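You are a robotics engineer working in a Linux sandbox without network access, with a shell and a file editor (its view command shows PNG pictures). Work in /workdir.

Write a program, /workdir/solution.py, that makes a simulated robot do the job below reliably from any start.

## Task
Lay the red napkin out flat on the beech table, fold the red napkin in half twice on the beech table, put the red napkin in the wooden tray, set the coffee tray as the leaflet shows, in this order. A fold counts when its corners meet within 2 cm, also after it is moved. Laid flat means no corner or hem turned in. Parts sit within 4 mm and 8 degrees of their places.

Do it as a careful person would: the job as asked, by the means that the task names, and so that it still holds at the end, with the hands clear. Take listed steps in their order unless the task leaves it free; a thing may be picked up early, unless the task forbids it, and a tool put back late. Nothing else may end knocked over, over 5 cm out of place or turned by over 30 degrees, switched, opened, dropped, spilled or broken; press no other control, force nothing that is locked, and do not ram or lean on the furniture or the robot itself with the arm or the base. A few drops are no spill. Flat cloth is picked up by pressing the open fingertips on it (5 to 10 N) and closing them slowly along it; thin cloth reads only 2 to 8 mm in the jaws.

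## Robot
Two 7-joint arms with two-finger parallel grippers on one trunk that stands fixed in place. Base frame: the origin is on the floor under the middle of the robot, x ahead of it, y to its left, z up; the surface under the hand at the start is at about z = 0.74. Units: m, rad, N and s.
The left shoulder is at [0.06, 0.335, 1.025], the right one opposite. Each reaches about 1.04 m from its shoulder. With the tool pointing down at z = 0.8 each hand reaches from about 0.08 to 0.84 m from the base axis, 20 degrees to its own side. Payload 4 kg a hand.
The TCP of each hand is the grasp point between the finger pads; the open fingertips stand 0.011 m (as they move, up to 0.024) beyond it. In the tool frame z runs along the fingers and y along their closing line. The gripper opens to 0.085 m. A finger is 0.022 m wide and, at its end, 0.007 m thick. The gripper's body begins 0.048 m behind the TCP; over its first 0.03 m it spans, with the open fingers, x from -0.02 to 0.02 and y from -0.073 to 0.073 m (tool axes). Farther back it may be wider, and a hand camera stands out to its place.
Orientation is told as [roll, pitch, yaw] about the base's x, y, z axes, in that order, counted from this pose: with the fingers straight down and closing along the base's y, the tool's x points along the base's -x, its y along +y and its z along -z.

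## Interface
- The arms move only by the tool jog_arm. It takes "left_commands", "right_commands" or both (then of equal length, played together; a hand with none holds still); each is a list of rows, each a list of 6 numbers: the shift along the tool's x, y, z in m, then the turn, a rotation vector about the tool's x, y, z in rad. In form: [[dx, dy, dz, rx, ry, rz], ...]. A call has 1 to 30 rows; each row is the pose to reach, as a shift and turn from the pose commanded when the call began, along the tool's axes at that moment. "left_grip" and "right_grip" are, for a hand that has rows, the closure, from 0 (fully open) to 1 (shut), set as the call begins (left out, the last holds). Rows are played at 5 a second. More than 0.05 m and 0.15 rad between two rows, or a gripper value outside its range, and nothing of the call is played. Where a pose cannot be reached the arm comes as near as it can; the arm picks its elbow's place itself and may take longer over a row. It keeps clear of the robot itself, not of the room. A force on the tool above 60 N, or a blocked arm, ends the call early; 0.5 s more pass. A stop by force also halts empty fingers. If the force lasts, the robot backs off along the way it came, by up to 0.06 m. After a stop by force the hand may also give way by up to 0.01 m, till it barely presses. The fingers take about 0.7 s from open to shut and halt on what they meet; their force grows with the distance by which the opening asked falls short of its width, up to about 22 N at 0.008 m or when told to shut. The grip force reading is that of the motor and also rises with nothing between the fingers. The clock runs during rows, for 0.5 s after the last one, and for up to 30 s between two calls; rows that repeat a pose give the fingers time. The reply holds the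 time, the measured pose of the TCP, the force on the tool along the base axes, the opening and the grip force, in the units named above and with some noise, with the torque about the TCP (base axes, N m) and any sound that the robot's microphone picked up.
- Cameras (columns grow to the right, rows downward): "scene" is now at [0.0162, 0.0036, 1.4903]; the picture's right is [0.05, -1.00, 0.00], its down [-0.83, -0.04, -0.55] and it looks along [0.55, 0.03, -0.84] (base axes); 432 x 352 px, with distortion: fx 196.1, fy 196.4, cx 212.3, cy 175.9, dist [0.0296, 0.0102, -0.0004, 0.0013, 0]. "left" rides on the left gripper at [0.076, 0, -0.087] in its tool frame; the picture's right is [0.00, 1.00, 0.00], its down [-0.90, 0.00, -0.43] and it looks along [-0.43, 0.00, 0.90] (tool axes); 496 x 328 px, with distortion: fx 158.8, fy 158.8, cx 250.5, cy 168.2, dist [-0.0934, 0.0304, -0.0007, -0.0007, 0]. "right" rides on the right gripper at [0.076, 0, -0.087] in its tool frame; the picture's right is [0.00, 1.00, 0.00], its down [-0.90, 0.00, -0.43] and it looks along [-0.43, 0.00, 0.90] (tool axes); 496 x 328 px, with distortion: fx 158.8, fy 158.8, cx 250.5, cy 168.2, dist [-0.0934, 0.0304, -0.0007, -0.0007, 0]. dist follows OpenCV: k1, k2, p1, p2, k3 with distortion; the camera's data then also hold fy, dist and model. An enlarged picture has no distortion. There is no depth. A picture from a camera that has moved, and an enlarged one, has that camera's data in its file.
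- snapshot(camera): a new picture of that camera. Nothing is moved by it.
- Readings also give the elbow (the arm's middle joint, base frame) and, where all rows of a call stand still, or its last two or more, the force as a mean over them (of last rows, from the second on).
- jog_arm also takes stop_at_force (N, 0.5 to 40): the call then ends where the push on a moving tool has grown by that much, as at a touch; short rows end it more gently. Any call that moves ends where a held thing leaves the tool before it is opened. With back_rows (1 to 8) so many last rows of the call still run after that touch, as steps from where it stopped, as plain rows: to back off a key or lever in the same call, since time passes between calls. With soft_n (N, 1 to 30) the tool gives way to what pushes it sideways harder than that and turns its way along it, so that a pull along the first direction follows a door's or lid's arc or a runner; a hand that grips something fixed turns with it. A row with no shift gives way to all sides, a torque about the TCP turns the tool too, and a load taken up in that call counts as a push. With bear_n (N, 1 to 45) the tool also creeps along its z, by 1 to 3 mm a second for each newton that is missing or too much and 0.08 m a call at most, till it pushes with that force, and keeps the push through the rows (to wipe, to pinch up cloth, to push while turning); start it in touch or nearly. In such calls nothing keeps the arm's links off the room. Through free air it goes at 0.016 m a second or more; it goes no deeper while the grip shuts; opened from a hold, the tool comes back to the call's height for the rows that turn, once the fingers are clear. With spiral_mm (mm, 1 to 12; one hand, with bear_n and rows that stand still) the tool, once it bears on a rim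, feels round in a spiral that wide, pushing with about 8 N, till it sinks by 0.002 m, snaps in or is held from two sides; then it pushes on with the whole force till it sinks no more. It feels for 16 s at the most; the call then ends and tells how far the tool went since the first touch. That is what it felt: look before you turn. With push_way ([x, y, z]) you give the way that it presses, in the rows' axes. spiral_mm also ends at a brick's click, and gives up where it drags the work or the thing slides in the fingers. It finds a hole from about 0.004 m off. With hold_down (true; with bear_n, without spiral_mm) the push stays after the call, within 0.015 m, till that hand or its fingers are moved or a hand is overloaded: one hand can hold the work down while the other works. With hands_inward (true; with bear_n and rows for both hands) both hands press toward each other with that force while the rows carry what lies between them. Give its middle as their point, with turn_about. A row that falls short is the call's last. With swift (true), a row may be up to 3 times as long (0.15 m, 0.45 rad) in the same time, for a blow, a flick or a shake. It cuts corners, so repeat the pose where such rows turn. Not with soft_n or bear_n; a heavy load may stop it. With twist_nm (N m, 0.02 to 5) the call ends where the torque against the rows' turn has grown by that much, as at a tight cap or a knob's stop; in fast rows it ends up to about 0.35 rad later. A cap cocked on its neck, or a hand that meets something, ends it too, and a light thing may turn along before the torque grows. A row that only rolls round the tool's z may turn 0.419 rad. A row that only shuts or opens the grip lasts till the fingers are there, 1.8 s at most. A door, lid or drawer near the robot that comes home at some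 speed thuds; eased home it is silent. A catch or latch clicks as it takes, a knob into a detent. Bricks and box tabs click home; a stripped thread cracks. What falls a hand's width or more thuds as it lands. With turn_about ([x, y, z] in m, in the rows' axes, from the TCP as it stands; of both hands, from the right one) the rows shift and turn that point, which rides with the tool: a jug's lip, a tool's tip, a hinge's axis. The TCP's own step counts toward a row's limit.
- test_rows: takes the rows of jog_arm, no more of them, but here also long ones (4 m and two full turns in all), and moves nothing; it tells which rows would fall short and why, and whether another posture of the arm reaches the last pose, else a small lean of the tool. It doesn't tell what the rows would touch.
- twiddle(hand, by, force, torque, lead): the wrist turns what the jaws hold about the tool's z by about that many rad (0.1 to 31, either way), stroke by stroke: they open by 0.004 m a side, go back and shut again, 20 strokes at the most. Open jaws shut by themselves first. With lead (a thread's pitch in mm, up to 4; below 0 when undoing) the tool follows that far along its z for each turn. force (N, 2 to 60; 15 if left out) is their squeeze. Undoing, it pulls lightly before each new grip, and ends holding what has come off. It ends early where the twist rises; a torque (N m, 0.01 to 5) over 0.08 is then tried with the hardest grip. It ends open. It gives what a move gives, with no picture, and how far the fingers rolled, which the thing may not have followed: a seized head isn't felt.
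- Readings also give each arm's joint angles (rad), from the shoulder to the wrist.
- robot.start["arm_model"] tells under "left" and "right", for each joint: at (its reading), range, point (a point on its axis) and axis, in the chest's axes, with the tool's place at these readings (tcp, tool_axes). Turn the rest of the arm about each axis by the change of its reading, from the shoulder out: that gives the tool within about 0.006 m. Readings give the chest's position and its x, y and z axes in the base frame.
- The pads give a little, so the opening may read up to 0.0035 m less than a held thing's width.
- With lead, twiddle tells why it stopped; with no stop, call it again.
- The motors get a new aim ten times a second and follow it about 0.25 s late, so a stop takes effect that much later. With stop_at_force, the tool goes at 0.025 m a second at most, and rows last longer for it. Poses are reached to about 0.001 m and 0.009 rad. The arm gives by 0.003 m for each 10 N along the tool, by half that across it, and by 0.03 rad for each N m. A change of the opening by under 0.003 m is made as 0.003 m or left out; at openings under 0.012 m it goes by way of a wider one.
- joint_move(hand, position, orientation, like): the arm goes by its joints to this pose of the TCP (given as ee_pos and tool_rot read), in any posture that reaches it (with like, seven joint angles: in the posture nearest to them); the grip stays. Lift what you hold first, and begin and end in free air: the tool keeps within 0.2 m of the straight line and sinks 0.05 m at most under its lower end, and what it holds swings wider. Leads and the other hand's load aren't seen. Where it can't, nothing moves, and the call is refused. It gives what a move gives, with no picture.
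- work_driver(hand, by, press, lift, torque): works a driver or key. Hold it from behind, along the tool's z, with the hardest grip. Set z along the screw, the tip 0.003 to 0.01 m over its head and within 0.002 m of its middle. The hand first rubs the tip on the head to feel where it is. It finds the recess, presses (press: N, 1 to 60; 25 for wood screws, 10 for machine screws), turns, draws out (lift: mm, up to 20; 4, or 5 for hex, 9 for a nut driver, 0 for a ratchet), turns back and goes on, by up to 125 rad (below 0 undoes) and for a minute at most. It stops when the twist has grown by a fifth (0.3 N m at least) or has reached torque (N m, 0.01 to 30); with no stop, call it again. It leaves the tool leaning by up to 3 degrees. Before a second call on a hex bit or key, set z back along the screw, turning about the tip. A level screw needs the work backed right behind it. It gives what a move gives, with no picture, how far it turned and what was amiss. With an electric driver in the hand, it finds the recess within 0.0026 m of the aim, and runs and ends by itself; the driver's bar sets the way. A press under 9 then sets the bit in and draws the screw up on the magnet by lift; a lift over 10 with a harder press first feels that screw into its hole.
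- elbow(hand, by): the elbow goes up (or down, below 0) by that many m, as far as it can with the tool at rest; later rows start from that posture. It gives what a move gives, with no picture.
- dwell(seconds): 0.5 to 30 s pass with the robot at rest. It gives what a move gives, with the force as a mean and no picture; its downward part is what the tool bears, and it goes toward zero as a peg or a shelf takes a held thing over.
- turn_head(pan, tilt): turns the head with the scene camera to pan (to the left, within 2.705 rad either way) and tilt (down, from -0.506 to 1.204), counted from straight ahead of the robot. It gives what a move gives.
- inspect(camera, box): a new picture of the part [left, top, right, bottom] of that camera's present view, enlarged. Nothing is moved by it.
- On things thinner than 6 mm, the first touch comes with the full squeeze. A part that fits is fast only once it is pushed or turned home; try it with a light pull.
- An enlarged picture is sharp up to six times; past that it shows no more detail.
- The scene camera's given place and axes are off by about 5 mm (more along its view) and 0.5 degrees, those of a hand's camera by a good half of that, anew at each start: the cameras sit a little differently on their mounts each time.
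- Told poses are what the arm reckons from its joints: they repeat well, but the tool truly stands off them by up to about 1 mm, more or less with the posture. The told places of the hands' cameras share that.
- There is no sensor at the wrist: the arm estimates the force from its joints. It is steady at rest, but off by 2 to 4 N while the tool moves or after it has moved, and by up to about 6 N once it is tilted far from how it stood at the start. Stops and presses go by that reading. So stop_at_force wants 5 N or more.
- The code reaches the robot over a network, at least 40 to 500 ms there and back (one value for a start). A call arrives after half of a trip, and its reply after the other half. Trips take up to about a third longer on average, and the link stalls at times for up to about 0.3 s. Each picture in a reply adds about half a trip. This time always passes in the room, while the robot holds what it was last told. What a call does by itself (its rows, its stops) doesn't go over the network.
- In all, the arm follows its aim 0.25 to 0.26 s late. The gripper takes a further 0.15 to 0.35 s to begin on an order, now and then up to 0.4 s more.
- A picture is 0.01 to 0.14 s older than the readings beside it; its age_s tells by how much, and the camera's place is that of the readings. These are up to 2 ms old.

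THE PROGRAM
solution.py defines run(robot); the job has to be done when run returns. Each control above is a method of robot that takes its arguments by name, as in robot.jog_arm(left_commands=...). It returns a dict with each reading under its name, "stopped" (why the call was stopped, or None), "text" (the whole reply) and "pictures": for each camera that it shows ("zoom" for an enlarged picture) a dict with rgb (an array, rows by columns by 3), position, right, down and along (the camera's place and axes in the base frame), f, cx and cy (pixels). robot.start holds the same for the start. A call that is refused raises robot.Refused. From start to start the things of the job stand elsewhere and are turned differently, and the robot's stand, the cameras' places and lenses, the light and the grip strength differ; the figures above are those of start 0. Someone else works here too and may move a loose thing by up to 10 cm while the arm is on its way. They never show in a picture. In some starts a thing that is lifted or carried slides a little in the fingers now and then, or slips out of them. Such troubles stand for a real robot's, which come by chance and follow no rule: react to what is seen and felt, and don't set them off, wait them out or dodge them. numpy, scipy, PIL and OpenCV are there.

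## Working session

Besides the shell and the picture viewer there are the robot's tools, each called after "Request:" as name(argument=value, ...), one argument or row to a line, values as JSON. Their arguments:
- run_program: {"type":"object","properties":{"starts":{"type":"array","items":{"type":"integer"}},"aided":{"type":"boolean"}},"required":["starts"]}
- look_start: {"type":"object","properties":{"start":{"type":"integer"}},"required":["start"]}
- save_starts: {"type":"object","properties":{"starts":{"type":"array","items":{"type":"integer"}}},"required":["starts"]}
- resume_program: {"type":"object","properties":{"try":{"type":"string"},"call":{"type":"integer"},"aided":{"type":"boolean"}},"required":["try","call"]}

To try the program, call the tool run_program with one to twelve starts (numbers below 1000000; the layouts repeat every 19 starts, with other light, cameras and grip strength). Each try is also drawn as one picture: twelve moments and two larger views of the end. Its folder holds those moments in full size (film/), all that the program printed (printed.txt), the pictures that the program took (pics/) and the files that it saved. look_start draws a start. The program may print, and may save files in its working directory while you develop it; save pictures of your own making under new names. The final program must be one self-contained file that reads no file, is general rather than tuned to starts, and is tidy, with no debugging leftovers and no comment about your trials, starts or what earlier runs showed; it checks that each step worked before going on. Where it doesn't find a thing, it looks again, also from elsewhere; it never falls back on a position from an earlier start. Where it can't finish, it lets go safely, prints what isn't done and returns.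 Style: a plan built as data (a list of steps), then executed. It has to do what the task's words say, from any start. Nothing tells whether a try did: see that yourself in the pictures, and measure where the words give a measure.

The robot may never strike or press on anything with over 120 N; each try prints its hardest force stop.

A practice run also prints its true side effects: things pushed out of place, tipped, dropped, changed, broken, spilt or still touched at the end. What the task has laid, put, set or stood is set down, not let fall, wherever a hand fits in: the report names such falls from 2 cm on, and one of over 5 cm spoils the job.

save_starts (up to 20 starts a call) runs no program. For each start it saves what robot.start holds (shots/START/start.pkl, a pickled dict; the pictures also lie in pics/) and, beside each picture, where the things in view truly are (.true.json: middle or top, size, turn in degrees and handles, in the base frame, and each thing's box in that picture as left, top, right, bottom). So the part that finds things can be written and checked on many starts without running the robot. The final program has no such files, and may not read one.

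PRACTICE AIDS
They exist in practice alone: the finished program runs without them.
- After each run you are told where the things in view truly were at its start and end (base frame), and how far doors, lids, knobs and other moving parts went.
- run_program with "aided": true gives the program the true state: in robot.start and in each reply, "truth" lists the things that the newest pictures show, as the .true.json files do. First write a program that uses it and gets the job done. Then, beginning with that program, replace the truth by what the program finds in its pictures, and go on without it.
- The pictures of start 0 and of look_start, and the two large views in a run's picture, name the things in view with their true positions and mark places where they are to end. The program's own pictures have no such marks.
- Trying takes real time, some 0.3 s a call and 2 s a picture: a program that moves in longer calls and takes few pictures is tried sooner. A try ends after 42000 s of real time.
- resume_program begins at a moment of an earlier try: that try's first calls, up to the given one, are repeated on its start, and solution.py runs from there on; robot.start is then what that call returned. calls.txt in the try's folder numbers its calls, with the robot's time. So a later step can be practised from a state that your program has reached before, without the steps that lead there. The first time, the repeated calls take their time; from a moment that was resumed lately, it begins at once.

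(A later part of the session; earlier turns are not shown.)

```bash
cd /workdir; cat src/42_flatten.py; cat dev/wu.py dev/wa.py dev/mk.sh
```

```text
# ---------------------------------------------------------------- laying the napkin flat

HANG_Z = 1.075           # of the fingertips, with the napkin hanging clear of the table
TUCK = 0.006             # an outline that falls this far short of a corner has it turned in, unless its pattern shows
STROKE_END = 0.014       # from a corner to where the fingertips stop that stroke it


class Hold(Pinch):
    """A pinch on the outline, with the way from there into the cloth, the hems it lies on and the corner it is."""

    def __init__(self, spot, ridge, opening, inward, worth, hems=(), corner=None):
        super().__init__(spot, ridge, opening)
        self.inward, self.worth, self.hems, self.corner = direction(inward), worth, set(hems) - {-1}, corner

    def with_yaw(self, yaw):
        hold = copy.copy(self)
        hold.ridge = yaw
        return hold


def corner_holds(corner, wider, hems=()):
    return [Hold(corner.xy + RIDGE_INSET * along + (RIDGE_OFFSET + wider / 2) * across, heading(along), 0.04 + wider,
                 along + across, 2 * corner.score - 0.7, hems, corner) for along, across in (corner.legs, corner.legs[::-1])]


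def holds_on(job, cloth):
    """The places at which the napkin can be taken. Each miss makes the jaws open wider."""
    room, outline, normal, count = job.room, cloth.outline, cloth.normal, len(cloth.outline)
    wider = 0.008 * min(job.misses, 2)
    hem_at = np.full(count, -1)
    for number, (first, size) in enumerate(cloth.hem_runs()):
        hem_at[(first + np.arange(size)) % count] = number if size > 30 else -1
    holds = [hold for corner in cloth.corners
             for hold in corner_holds(corner, wider, hem_at[[corner.index - 5, (corner.index + 5) % count]])]
    inward = np.roll(outline, 22, axis=0) + np.roll(outline, -22, axis=0) - 2 * outline
    sharpness = np.sum(inward * normal, axis=1) / 0.044
    tips = (sharpness == ndimage.maximum_filter1d(sharpness, 25, mode="wrap")) & (sharpness > 0.4)
    inward = inward * (sharpness > 0)[:, None] + 0.01 * normal
    spots = outline + 0.025 * inward / length(inward)[:, None]
    weave = cloth.weave_at(spots)
    for i in np.flatnonzero((tips | (np.arange(count) % 14 == 0)) & ~cloth.cut):
        if any(length(corner.xy - outline[i]) < 0.04 for corner in cloth.corners):
            continue
        if hem_at[i] >= 0 and sharpness[i] < 0.2:
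            holds.append(Hold(outline[i] + RIDGE_INSET * normal[i], heading(normal[i]), 0.05 + wider, normal[i], 0.45,
                              [hem_at[i]]))
        else:
            holds += [Hold(spots[i], weave[i] + quarter, 0.05 + wider, inward[i], 0.7 * sharpness[i] * tips[i])
                      for quarter in (0, np.pi / 2)]

    def free(hold):
        fingers = hold.spot + np.outer((1, -1), unit(hold.ridge + np.pi / 2)) * (hold.opening / 2 + 0.004)
        off_rim = np.abs(room.things["wooden tray"].outside_by(fingers) + 0.005).min() > 0.02
        return (room.on_table(fingers, 0.008).all() and room.clearance(fingers, but="wooden tray").min() > 0.02
                and off_rim and cloth.view.at(cloth.mask, hold.spot) > 0.5)

    return [hold for hold in holds if free(hold)]


def neighbouring_corners(first, second):
    return bool(first.corner and second.corner and first.corner.parity != second.corner.parity
                and min(first.corner.score, second.corner.score) > 0.77 and length(first.spot - second.spot) < 0.30)


def promise(first, second, last_hem):
    """How well the napkin is likely to open when it hangs from these two holds."""
    line = first.spot - second.spot
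    span, worth = length(line), first.worth + second.worth
    if span < 0.15:
        return -np.inf
    worth += sum(0.4 * abs(unit(hold.ridge) @ line) / span for hold in (first, second) if hold.corner)
    if last_hem is not None and max(abs(hold.spot[0] - last_hem) for hold in (first, second)) < 0.065:
        worth -= 3
    if neighbouring_corners(first, second):
        return worth + 3
    if first.hems & second.hems:
        return worth + 0.2 + 7 * span
    return worth - 8 * max(span - 0.24, 0) - 2 * bool(first.corner and second.corner)


class Spread:
    """One go at spreading the napkin: lift it, pull it taut between the hands, and draw it over the table.

    The hands lay it forward (way 1) or backward (way -1), whichever leaves the held hem leading, unless it is
    to be turned over.
    """

    def __init__(self, job, holds, turn_over=False):
        self.job, self.y, self.turn_over = job, job.strip_middle(), turn_over
        room = job.room
        far = min(room.back(self.y + 0.17), room.back(self.y - 0.17))
        self.turn, self.way, self.span, self.widest, self.by_hem = 0.0, 1, 0.0, 0.0, False
        if len(holds) == 2:
            left, right = holds["left"], holds["right"]
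            line = left.spot - right.spot
            self.turn = wrap(np.pi / 2 - heading(line))
            self.span = length(line) - sum(length(slack) for slack in slack_for(holds).values())
            self.widest = min(0.35, 2 * min(abs(side - self.y) for side in room.free_sides()) - 0.13)
            self.by_hem = neighbouring_corners(left, right) or bool(left.hems & right.hems)
            if self.by_hem and not turn_over and turned(left.inward + right.inward, self.turn)[0] > 0:
                self.way = -1
            if neighbouring_corners(left, right):
                self.widest = NAPKIN - sum(RIDGE_INSET if abs(unit(hold.ridge) @ direction(line)) > 0.707
                                           else RIDGE_OFFSET + hold.opening / 2 for hold in (left, right))
        self.end = min(far - 0.085, room.front + 0.305) if self.way > 0 else room.front + 0.075
        self.start = room.front + 0.03 if self.way > 0 else min(self.end + 0.33, far - 0.015)
        choices = [self._wrist_choices(hand, hold) for hand, hold in holds.items()]
        self.cost, best = min(((self._cost(choice), choice) for choice in itertools.product(*choices)),
                              key=lambda option: option[0])
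        self.holds = {hand: hold for hand, (_, hold, _) in zip(holds, best)}
        self.last_yaws = {hand: yaw for hand, (_, _, yaw) in zip(holds, best)}

    def _wrist_choices(self, hand, hold):
        """The best ways to turn a wrist: what each costs, the hold with its yaw, and the yaw at the end."""
        room, choices = self.job.room, []
        middle = middle_yaw(hand, hold.spot)
        nearest = middle + wrap(hold.ridge - middle, np.pi)
        for yaw in (nearest, nearest - np.sign(nearest - middle) * np.pi):
            first = awkwardness(room, hand, hold.with_yaw(yaw).tool(hand, 0.0))
            below = np.floor((yaw + self.turn) / (np.pi / 2))
            for last_yaw in np.pi / 2 * (below + np.arange(*((0, 2) if self.span else (-1, 3)))):
                last = fingertips_at((self.end, self.y + SIDE[hand] * self.span / 2), TABLE_Z, last_yaw)
                twist = abs(last_yaw - yaw - self.turn) * (1.5 if self.by_hem else 0.25)
                trailing = self.way * turned(hold.inward, last_yaw - yaw)[0] * (-1 if self.turn_over else 1)
                cost = first + awkwardness(room, hand, within_reach(hand, last)) + twist + 0.8 * max(trailing, 0)
                choices.append((cost + 0.02 * abs(SIDE[hand] * yaw - 1.6), hold.with_yaw(yaw), last_yaw))
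        return choices

    def _cost(self, choice):
        cost = sum(part[0] for part in choice)
        if len(choice) == 1:
            return cost
        holds = {hand: hold for hand, (_, hold, _) in zip(HANDS, choice)}
        slack = slack_for(holds)
        down = [shifted(hold.tool(hand, 0.0), xy=slack[hand]) for hand, hold in holds.items()]
        pairs = [down, [shifted(tool, xy=0.2 * (PARKED[hand][:2] - tool[:2])) for hand, tool in zip(HANDS, down)],
                 [pose((0, SIDE[hand] * self.span / 2), 1, yaw) for hand, (_, _, yaw) in zip(HANDS, choice)]]
        return (cost + 100 * max(crowding(*pair) for pair in pairs) + 4 * max(abs(self.turn) - 1.65, 0)
                + 0.08 * abs(self.turn) + 0.3 * (self.way < 0))

    def _poses(self, hands, middle, z, span, part=1.0):
        """The hands about this middle, with this part of their turn done."""
        line = unit(np.pi / 2 - (1 - part) * self.turn)
        yaws = {hand: (1 - part) * self.holds[hand].ridge + part * self.last_yaws[hand] for hand in hands}
        return {hand: within_reach(hand, fingertips_at(middle + SIDE[hand] * line * span / 2, z, yaws[hand]))
                for hand in hands}

    def _tips(self, hands):
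        rig = self.job.rig
        tips = np.array([(rig.aim[hand][:3] + SHUT_TIP * axes_of(rig.aim[hand])[:, 2])[:2] for hand in hands])
        return tips.mean(axis=0), length(tips[0] - tips[-1])

    def run(self, cloth):
        """Tells whether all the hands held the napkin to the end."""
        job, rig = self.job, self.job.rig
        if not take(job, cloth, self.holds, least=0.1):
            return False
        hands = list(self.holds)
        taken, span = self._tips(hands)
        above = np.array([self.start, self.y])
        follow(job, [self._poses(hands, taken + part * (above - taken), z, span, part)
                     for part, z in ((0, 0.80), (0.25, 0.90), (0.5, 0.98), (0.75, 1.04), (1, HANG_Z))])
        if len(holding(job, hands)) == 2 and self.widest > span + 0.004:
            taut = not rig.move(self._poses(hands, above, HANG_Z, self.widest), stop_at_force=5)
            span = self._tips(hands)[1] - 0.01 * taut
        held = holding(job, hands)
        if len(held) == 1 < len(hands):
            job.park(set(hands) - set(held))
            span = 0.0
        if held:
            self._lay(held, span)
        return held == hands

    def _lay(self, hands, span):
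        """Lay the napkin down behind the hands: drawn over the table's front edge, or lowered toward the robot."""
        front, start, end, way = self.job.room.front, self.start, self.end, self.way
        if way > 0:
            behind = max(front - 0.045, 0.175)
            path = [(behind, 1.035), (behind, 0.915), (front + 0.11, 0.80)]
        else:
            path = [(start + part * (end - start), z) for part, z in ((0, 1.035), (0.2, 0.985), (0.5, 0.90), (0.8, 0.815))]
        path += [(end + 0.008 * way, 0.772), (end, TABLE_Z + 0.004)]
        follow(self.job, [self._poses(hands, np.array([x, self.y]), z, span) for x, z in path], speed=0.18)
        sweeps = {}
        for hand in hands:
            outward, across = np.array([way, SIDE[hand] * (span > 0)]), unit(self.last_yaws[hand] + np.pi / 2)
            sweeps[hand] = outward * (0.015, 0.004) + across * (across @ outward) * self.holds[hand].opening / 2
        let_go(self.job, {hand: self.holds[hand].opening + 0.004 for hand in hands}, sweeps)


def plan_spread(job, cloth, last_hem, one_handed):
    """The most promising way to lift the napkin that also suits the arms."""
    holds = holds_on(job, cloth)
    if not holds:
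        raise StepFailed("no part of the napkin lies free")
    for hold in holds:
        hold.worth += job.chance.normal(0, 0.06 + 0.15 * job.misses)
    pairs = [(promise(*pair, last_hem), pair) for pair in itertools.combinations(holds, 2) if not one_handed]
    best, best_value = None, -1.0
    for value, pair in sorted(pairs, key=lambda option: -option[0])[:80]:
        for left, right in (pair, pair[::-1]):
            if value > best_value and left.spot[1] > right.spot[1] - 0.06:
                spread = Spread(job, {"left": left, "right": right})
                if value - spread.cost > best_value and spread.cost < 2:
                    best, best_value = spread, value - spread.cost
    if best:
        return best
    singles = sorted(holds, key=lambda hold: -hold.worth - 4 * length(hold.spot - cloth.middle))[:6]
    spreads = [(hold, Spread(job, {hand: hold})) for hold in singles for hand in HANDS]
    return min(spreads, key=lambda option: option[1].cost + 0.1 * singles.index(option[0]))[1]


def plan_turning_over(job, cloth):
    """A lay that turns the napkin over, so that its most blunted corner comes to lie near, with the tuck on top."""
    frame = cloth.frame()
    legs = [[direction(frame[(k + step) % 4] - frame[k]) for step in (1, -1)] for k in range(4)]
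    holds = [corner_holds(Corner(frame[k], legs[k], (k, 0), 1.0, 0), 0.0) for k in range(4)]
    spreads = [Spread(job, {"left": left, "right": right}, turn_over=True)
               for k in range(4) if np.argmax(cloth.blunted()) not in (k, (k + 1) % 4)
               for left, right in itertools.product(holds[k], holds[(k + 1) % 4]) if left.spot[1] > right.spot[1] - 0.06]
    return min(spreads, key=lambda spread: spread.cost)


def stroke_corners(job, cloth, pairs, stretch):
    """Run the shut fingertips out over these pairs of corners, which turns them back out, and then pull them apart."""
    rig = job.rig
    for pair in pairs:
        for _ in range(2):
            frame = cloth.frame()
            corners = dict(zip(HANDS, frame[list(pair)]))
            outward = {hand: direction(corner - frame.mean(axis=0)) for hand, corner in corners.items()}
            ends = {hand: Pinch(corners[hand] - STROKE_END * outward[hand], SIDE[hand] * np.pi / 2, 0.0) for hand in HANDS}
            if approach(job, cloth, ends, least=0.55, untouched=False):
                break
            job.misses += 1
            cloth = look_at_napkin(job)
            if not is_whole_square(cloth, 0.03):
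                return
        else:
            return
        job.misses = 0
        first, last = ({hand: shifted(end.tool(hand, 0.004), xy=-back * outward[hand]) for hand, end in ends.items()}
                       for back in (0.041, 0.0))
        follow(job, [{hand: shifted(tool, 0.025) for hand, tool in first.items()}])
        follow(job, [first, last], speed=0.06)
        if stretch:
            diagonal = length(ends["left"].spot - ends["right"].spot) + 2 * STROKE_END
            pull = np.clip((NAPKIN * np.sqrt(2) - diagonal) / 2, 0, 0.015) + 0.002
            rig.move({hand: [last[hand]] * 3 + [shifted(last[hand], xy=pull * outward[hand])] for hand in HANDS},
                     speed=0.04, rest=1, bear_n=5)
        rig.move({hand: shifted(rig.aim[hand], 0.08) for hand in HANDS}, speed=0.15)


def is_whole_square(cloth, slack):
    """Whether the outline is the whole napkin, with no hem turned in."""
    return (cloth.area > (0.965 - 3 * slack) * NAPKIN ** 2 and cloth.sides().min() > 0.282 - slack
            and cloth.bulge() < 0.012 + slack / 2 and cloth.hem.mean() > 0.8 - 2 * slack)


def has_tuck(cloth, slack):
    """Whether a corner is turned in."""
    return (cloth.blunted() > np.where(cloth.confirmed(), TUCK + 0.004 + slack / 2, TUCK + slack / 4)).any()


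def needs_no_smoothing(cloth):
    diagonals = length(cloth.frame()[:2] - cloth.frame()[2:])
    return (is_whole_square(cloth, -0.003) and cloth.confirmed().all() and cloth.bulge() < 0.009
            and np.ptp(diagonals) < 0.015)


def flatten(job):
    """Spread the napkin again and again, each time by the best places that show, and smooth it, till it lies flat."""
    areas, last_hem, smoothed, eased = [], None, 0, 0.0
    while job.patience() > 0:
        cloth = look_at_napkin(job)
        if (smoothed or needs_no_smoothing(cloth)) and is_whole_square(cloth, eased) and not has_tuck(cloth, eased):
            return
        if smoothed < 2 and is_whole_square(cloth, 0.012 if smoothed else 0.03):
            stroke_corners(job, cloth, [(0, 2), (1, 3)], stretch=True)
            smoothed, eased = smoothed + 1, min(eased + 0.002, 0.008)
            continue
        if smoothed and is_whole_square(cloth, 0.02) and has_tuck(cloth, eased):
            spread = plan_turning_over(job, cloth)
        else:
            areas += [cloth.area] * (not job.misses)
            stuck = len(areas) > 3 and max(areas[-3:]) < 0.58 * NAPKIN ** 2
            spread = plan_spread(job, cloth, last_hem, one_handed=stuck or job.misses > 3)
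        if len(spread.holds) == 1:
            areas.clear()
        if spread.run(cloth):
            last_hem = spread.end if spread.by_hem else None
            if spread.turn_over:
                stroke_corners(job, look_at_napkin(job), [(1, 2)], stretch=False)
        smoothed = 0
    raise StepFailed("the napkin would not lie flat")


import builtins as _b
_SHORT={'find the things on the table':'survey','make room for the napkin':'room','lay the napkin out flat':'flat','fold the napkin in half':'fold1','fold the napkin in half again':'fold2','put the napkin in the wooden tray':'tray','slide the wooden tray back to its place':'back'}
T0=_time.time()
def real(): return _time.time()-T0
def print(*a,**k):
    s=' '.join(map(str,a)); log('PRINT',s,'real %.0f'%real())
    m=re.match(r'(\d+) s, done: (.*)',s)
    if m:
        w=_SHORT.get(m[2])
        if w in('flat','fold2','tray'): _b.print(w,m[1],end='; ')
        elif m[2].startswith('take the hands'): _b.print('end',m[1],'real %.0f'%real(),end='; ')
    else: _b.print(s.split(':')[-1] if 'could not' in s else s,end='; ')
def look_at_napkin(job):
    c=_look(job); _PIC[0]+=1; _LAST['tag']='%02d'%_PIC[0]
    _describe(job,c,'LOOK')
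    if real()>REAL_CAP: raise TimeUp()
    return c
_spread=corner_spread
def corner_spread(job,cloth,number):
    o=_spread(job,cloth,number); log('SPREAD %.1f'%(1000*o),'even',r3([cloth.evenness(k) for k in range(4)],2)); _b.print('(est %.0f)'%(1000*o),end=' '); return o
_wrap('look_for_fallen',lambda o,job,name,xy: log('FALLEN',name,o and ('%.2f'%o.score,r3(o.middle),r3(o.axes[:,2],2))))
REAL_CAP=16500
_run=run
def run(robot):
    log('START',_time.time())
    try: _run(Spy(robot))
    except TimeUp: print('time up')
    except Exception: log(_tb.format_exc()); print(_tb.format_exc()[-300:])
    log('END',_time.time())


import builtins as _b
_SHORT={'find the things on the table':'survey','make room for the napkin':'room','lay the napkin out flat':'flat','fold the napkin in half':'fold1','fold the napkin in half again':'fold2','put the napkin in the wooden tray':'tray','slide the wooden tray back to its place':'back'}
T0=_time.time()
def real(): return _time.time()-T0
_PHASE=['']
def print(*a,**k):
    s=' '.join(map(str,a)); log('PRINT',s,'real %.0f'%real())
    m=re.match(r'(\d+) s, done: (.*)',s); n=TRUTH.get('red napkin')
    if m:
        w=_SHORT.get(m[2]); _PHASE[0]=w
        if w=='flat': _b.print('flat',m[1],n and n['lies_open'],end='; ')
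        elif w=='fold1': _b.print(w,n and apart()[:2],end='; ')
        elif w in('fold2','tray'): _b.print(w,m[1],n and apart()[-1],end='; ')
        elif m[2].startswith('take the hands'): _b.print('end',m[1],end='; ')
    else:
        if 'could not' in s: _PHASE[0]=''; s=s.split(':')[-1]+' %s'%(n and (apart()[:2],apart()[-1]),)
        _b.print(s,**{'end':'; ',**k})
_look2=look_at_napkin
def look_at_napkin(job):
    c=_look2(job)
    if real()>REAL_FLAT and _PHASE[0] not in('flat','fold1','fold2') and not is_whole_square(c,0.004) or real()>REAL_FLAT+1500: raise TimeUp()
    return c
_spread=corner_spread
def corner_spread(job,cloth,number):
    o=_spread(job,cloth,number); log('SPREAD %.1f true %s'%(1000*o,apart()[-1])); _b.print('(est %.0f)'%(1000*o),end=' '); return o
_wrap('look_for_fallen',lambda o,job,name,xy: log('FALLEN',name,o and ('%.2f'%o.score,r3(o.middle),r3(o.axes[:,2],2)),TRUTH.get(FULL[name])))
def topple(job,name):
    rig=job.rig; part=find_part(job,name); posts=obstacles(job,name); S=part.shape; opts=[]
    for yaw in np.radians(np.arange(0,360,15)):
        grip=Grip(name,yaw,0.0); tool=grip.tool(part)
        for sense in(1,-1):
            t=tool.copy(); t[4]+=sense*0.95; held=grip.held(name,t); t[2]+=FLOOR_Z+0.004-held.bounds(0.0)[:,2].min(); held=grip.held(name,t)
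            way=direction(held.axes[:2,2]); lie=held.foot[:2]+np.outer(np.linspace(0,S.height,5),way)
            room=min([(length(lie-(x,y))-r-S.radius).min() for x,y,_,r in posts]+[(-job.room.things['crockery tray'].outside_by(lie)-S.radius).min()])
            handle=[(*part.place(CUP_HANDLE),0.009)]*(name=='cup')
            opts.append((strain(job,tool,hand_points(grip.opening),posts+handle)+strain(job,t,hand_points(grip.opening),posts)-100*min(room,0.01)+4*max(-3.8-t[5],0)+8*max(-axes_of(t)[:2,2]@direction(t[:2]-(0.06,-0.335))-0.6,0),grip,t))
    c,grip,t=min(opts,key=lambda o:o[0]); log('TOPPLE',name,c,r3(t))
    if not pick_up(job,part,grip): return
    rig.move({'right':[shifted(rig.aim['right'],0.08),shifted(t,0.08)]},speed=0.1,spin=0.6)
    rig.move({'right':t},speed=0.06,rest=1); rig.stay(['right'],gap=min(grip.opening+0.01,FULL_GAP),rows=3)
    back=t.copy(); back[:3]-=0.05*axes_of(t)[:,2]
    rig.move({'right':[back,shifted(back,0.08)]},speed=0.08,go_on=True)
    job.park(['right'])
    for _ in range(3):
        part=find_part(job,name); print(name,'fallen' if part.fallen else 'stands',TRUTH[FULL[name]]['tilt'])
        if not part.fallen: break
        stand_up(job,part)
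        if rig.wound_up('right'): job.park(['right'])
REAL_FLAT=5000
def run(robot):
    job=Job(Spy(robot)); log('START',_time.time())
    cut=PLAN.index(RETURN_TRAY)
    try:
        work_through(job,PLAN[:cut+1])
    except TimeUp: print('time up',job.rig.reply['time'])
    except Exception: log(_tb.format_exc()); print(_tb.format_exc()[-300:])
    log('MID',_time.time(),job.rig.reply['time'])
    names=['tumbler','bottle','cup']; k=int(job.room.things['coffee tray'].centre[0]*1e4)%3
    try:
        for i,name in enumerate(names[k:]+names[:k]):
            if real()>REAL_FLAT+200: break
            if i==0: gauge_camera(job)
            try: topple(job,name)
            except StepFailed as e: print(e); let_go_safely(job)
    except Exception: log(_tb.format_exc()); print(_tb.format_exc()[-300:])
    log('END',_time.time())
#!/bin/bash
# mk.sh experiment.py
cd /workdir; cat src/[1-8]*.py dev/wrap.py dev/wrapc.py dev/draw.py "$1" > solution.py; python3 -m py_compile solution.py && python3 -m pyflakes solution.py 2>/dev/null | grep -v redefinition | head
```

```bash
cd /workdir; cat dev/wrap.py dev/mock2.py dev/ly.py dev/f2tab.py dev/ev.py
```

```text
# ================================================================ development harness
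import time as _time, pickle as _pickle, traceback as _tb
_LOG=open('log.txt','a')
import builtins as _b
def log(*a): _b.print(' '.join(map(str,a)).replace(', ',',').replace('-0.0,','0,').replace('0.0,','0,').replace('[0.','[.').replace(',0.',',.').replace('-0.','-.'),file=_LOG,flush=True)
def r3(v,n=3): return np.round(np.asarray(v,float),n).tolist()
TRUTH={}
class Spy:
    def __init__(s,robot):
        s.r=robot; s.Refused=robot.Refused; s.n=0; s.start=robot.start; s.note(s.start)
        if 'left_ee_pos' not in s.start: s.start=s.dwell(seconds=0.5)
    def note(s,o):
        for t in (o.get('truth') or []): TRUTH[t['name']]=t
    def __getattr__(s,name):
        f=getattr(s.r,name)
        def call(**k):
            t=_time.time(); o=f(**k); s.n+=1; s.note(o)
            if name in('snapshot','inspect'): log('#%d'%s.n,name,k.get('camera')); return o
            hs=[h for h in HANDS if h+'_commands' in k or k.get('hand')==h]
            opts={a:b for a,b in k.items() if not a.endswith('commands') and a not in('like',)}
            log('#%d'%s.n,name[:4],len(k.get(hs[0]+'_commands',[])) if hs else '',{a:(round(b,2) if isinstance(b,float) else b) for a,b in opts.items()},'t',o.get('time'),o.get('stopped') or '',
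                *['%s %s %s F%s gap %s q%s'%(h[0].upper(),r3(o[h+'_ee_pos']),r3(o[h+'_tool_rot'],2),r3(o[h+'_contact_force'],0),o[h+'_finger_gap'],r3(o[h+'_joint angles'],1)) for h in hs if h+'_ee_pos' in o])
            ex=[l for l in o['text'].split('\n') if l and not l.startswith(('left_','right_','time','chest','head','left joints','right joints'))]
            if ex: log('    ',ex)
            return o
        return call
def ip(p): return tuple(int(round(float(v))) for v in p)
_PIC=[0]; _LAST={}; LIMIT=[1e9]
class TimeUp(Exception): pass
def save_cloth(c,tag,pinches=()):
    n=TRUTH.get('red napkin'); o=draw_cloth(c,n and n['own_corners'],'%s %s'%(tag,n['lies_open'] if n else ''))
    for h,p in pinches:
        col=(0,255,0) if h=='left' else (255,255,0); a=unit(p.ridge); b=unit(p.ridge+np.pi/2)*p.opening/2
        for sg in(1,-1): cv2.line(o,ip(c.view.pixel(p.spot+sg*b-0.011*a)),ip(c.view.pixel(p.spot+sg*b+0.011*a)),col,3)
    cv2.imwrite('top_%s.png'%tag,o)
def apart():
    C=np.array(TRUTH['red napkin']['own_corners']); return sorted(int(1000*length(a[:2]-b[:2])) for a,b in itertools.combinations(C,2))
def truth(tag):
    n=TRUTH.get('red napkin')
    if n: log('TRUE',tag,n['lies_open'],n['top_z'],n['own_corners'],apart())
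def _describe(job,c,word):
    log(word,_LAST['tag'],'call',job.rig.robot.n,'t',job.rig.reply['time'],'area %.3f hem %.2f'%(c.area/NAPKIN**2,c.hem.mean()),'sides',r3(c.sides()),'bulge %.3f'%c.bulge(),'blunt',(1000*c.blunted()).round().astype(int).tolist(),'corners',[(r3(k.xy),round(k.score,2),k.parity) for k in c.corners])
    truth(_LAST['tag']); save_cloth(c,_LAST['tag'])
_look=look_at_napkin
def look_at_napkin(job):
    c=_look(job); _PIC[0]+=1; _LAST['tag']='%02d'%_PIC[0]
    _describe(job,c,'LOOK')
    if job.rig.reply['time']>LIMIT[0] or job.misses>7: raise TimeUp()
    return c
_approach=approach
def approach(job,cloth,pinches,least=0.65,**k):
    log('TAKE',{h:(('corner' if getattr(p,'corner',None) else 'hem' if getattr(p,'hems',None) else 'fold'),r3(p.spot),round(np.degrees(p.ridge)),round(p.opening,3)) for h,p in pinches.items()})
    save_cloth(cloth,_LAST['tag'],pinches.items()); before={h:p.spot.copy() for h,p in pinches.items()}
    o=_approach(job,cloth,pinches,least,**k); log('NEAR',o,{h:r3(1000*(p.spot-before[h]),1) for h,p in pinches.items()}); return o
_shift_to=Cloth.shift_to
def shift_to(self,other,xy):
    o=_shift_to(self,other,xy); log('  like %.2f'%o[1]); return o
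Cloth.shift_to=shift_to
_plan=plan_spread
def _say(s,t): log('PLAN n',len(s.holds),'by_hem',s.by_hem,'way',s.way,'turn %.2f span %.3f widest %.3f cost %.2f cpu %.1f'%(s.turn,s.span,s.widest,s.cost,_time.process_time()-t),'OVER'*s.turn_over); return s
def plan_spread(job,cloth,last_hem,one_handed):
    t=_time.process_time(); return _say(_plan(job,cloth,last_hem,one_handed),t)
_over=plan_turning_over
def plan_turning_over(job,cloth):
    t=_time.process_time(); return _say(_over(job,cloth),t)
_into=look_into_tray
def look_into_tray(job):
    c=_into(job); _PIC[0]+=1; _LAST['tag']='%02d'%_PIC[0]
    if c.found: _describe(job,c,'INTO')
    return c
_shortfall=shortfall
def shortfall(a,b,*r):
    o=_shortfall(a,b,*r); log("SHORT",r3(1000*o,1),r3(1000*np.array(r),1)); return o
_home=draw_page_home
def draw_page_home(job,*a):
    o=_home(job,*a); log('HEM',r3(a[0]),r3(o)); truth('page'); return o
PEEK=[0]
import sys; sys.argv=['x']
exec(open('/workdir/dev/mock.py').read().split("if __name__")[0])
Z=sorted(glob.glob('/workdir/runs/040_start27/pics/*_zoom.png'))
m=Mock(8,[Z[4]]); job=S['Job'](S['Spy'](m))
def step(f,naps,*a):
    m.naps=[Z[k] for k in naps]; m.k=0
    try: S[f](job,*a); print(f,'ok',round(m.t))
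    except S['StepFailed'] as e: print(f,'failed',e,round(m.t))
step('survey',[4]); step('make_room',[4]); step('flatten',[5]); step('fold_once',[5,6,6,6])
m.k=0
old=S['lay_hem']
def lh(job,h,w): old(job,h,w); m.naps=[Z[9]]
S['lay_hem']=lh
step('fold_again',[6]); step('put_away',[9])
"""per-layer corner offsets (along the way, toward the near side, up) from the bottom layer's corner"""
import sys; exec(open('/workdir/dev/t.py').read())
exec(open('/workdir/dev/zq.py').read().split("if __name__")[0].split('read())',1)[1])
for d in sorted(glob.glob('/workdir/runs/%s_*'%sys.argv[1])):
    s=d.split('start')[1]
    if sys.argv[2:] and s not in sys.argv[2:]: continue
    order=None; last=None
    for tag,(f,C,op,tray) in looks(sys.argv[1],s).items():
        if C is None: continue
        C=np.array(C); m=max(length((p-q)[:2]) for p,q in itertools.combinations(C,2))
        if float(op)>0.9:
            c=C[:,:2]-C[:,:2].mean(0); order=[int(np.argmax(c@v)) for v in((1,-1),(-1,-1),(-1,1),(1,1))]
        elif order and m<0.065 and (last is None or np.abs(C-last).max()>0.002):
            P=loadpic(f); z=0.747 if tray else 0.742; c=where(P,z); v=TopView(P,c-0.13,c+0.13,0.001,z)
            K=Cloth.__new__(Cloth); K.view=v; K.redness=cloth_tones(v)[0]; K.mask=length(v.xy-c)<0.06
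            w=float(K.weave_at(c[None])[0]); dg=heading(C[:,:2].mean(0)-c)+np.pi/4; w=dg+wrap(w-dg,np.pi/2)
            D=C[order]-C[order[0]]; D[:,:2]=turned(D[:,:2],-w)*(1,-1); last=C
            print(s,tag,'tray ' if tray else 'table',*['%3d %3d %3d |'%tuple((1000*q).round()) for q in D[1:]],'max',int(1000*m),'3d',int(1000*max(length(p-q) for p,q in itertools.combinations(C,2))),'head %.0f'%np.degrees(w))
import re,sys,glob
for d in sorted(glob.glob('runs/%s_start*'%sys.argv[1])):
    L=open(d+'/log.txt').read().split('\n')
    for i,l in enumerate(L):
        if l.startswith('HEM'):
            j=i
            while not L[j].startswith('TAKE'): j-=1
            seg=L[j:i]; gaps=[]; 
            for x in seg:
                m=re.search(r'jog_ (\d+) (\{.*?\}).* R \[(.*?)\] \[(.*?)\] F\[(.*?)\] gap ([\d.]+)',x)
                if m: gaps.append((m[1],m[3],m[5],float(m[6])*1000))
            near=[x for x in seg if x.startswith('NEAR')]
            sh=[x.split()[1] for x in seg if x.startswith('SHORT')]
            k=i
            while not L[k].startswith('LOOK'): k+=1
            e=k
            while not L[e].startswith('PRINT'): e+=1
            sp=[x.split()[1] for x in L[k:e] if x.startswith('SPREAD')]
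            print(d[-3:],L[k].split()[1],'OK ' if 'done' in L[e] else 'bad',sp,near[0][19:],'z',gaps[2][1].split(',')[2],gaps[5][1].split(',')[2],'gaps',' '.join('%.1f'%g[3] for g in gaps[5:]),'F',gaps[6][2],'short',sh,re.search(r'sides (\S+)',L[k])[1])
exec(open('/workdir/dev/pg.py').read().split("if __name__")[0])
d='/workdir/runs/042_start202'; L=open(d+'/log.txt').read().split('\n'); pm=picmap(d); o=[]
for l in [x for x in L if x.startswith('LOOK')][3:44:2]:
    v=TopView(loadpic(pm[int(l.split()[3])]),(0.195,-0.18),(0.62,0.24),z=0.742); c=Cloth(v,v.xy[...,0]>0.21); o.append('%s>%.0f'%(l.split()[13][-2:],1000*c.bulge()))
print(' '.join(o))
for e in events('042'):
    v=TopView(loadpic(e['after']),e['hem']-(0.14,0.1),e['hem']+(0.14,0.22),z=0.742); c=Cloth(v,v.xy[...,0]>0)
    if np.abs(c.sides()-0.1475).max()<0.016: print(e['name'],np.round([c.evenness(k) for k in range(4)],2))
```

Request:
save_starts(
  starts=[0],
)

```text
shots/0: start.pkl, pics/000_scene.true.json, pics/000_right.true.json, pics/000_left.true.json
```

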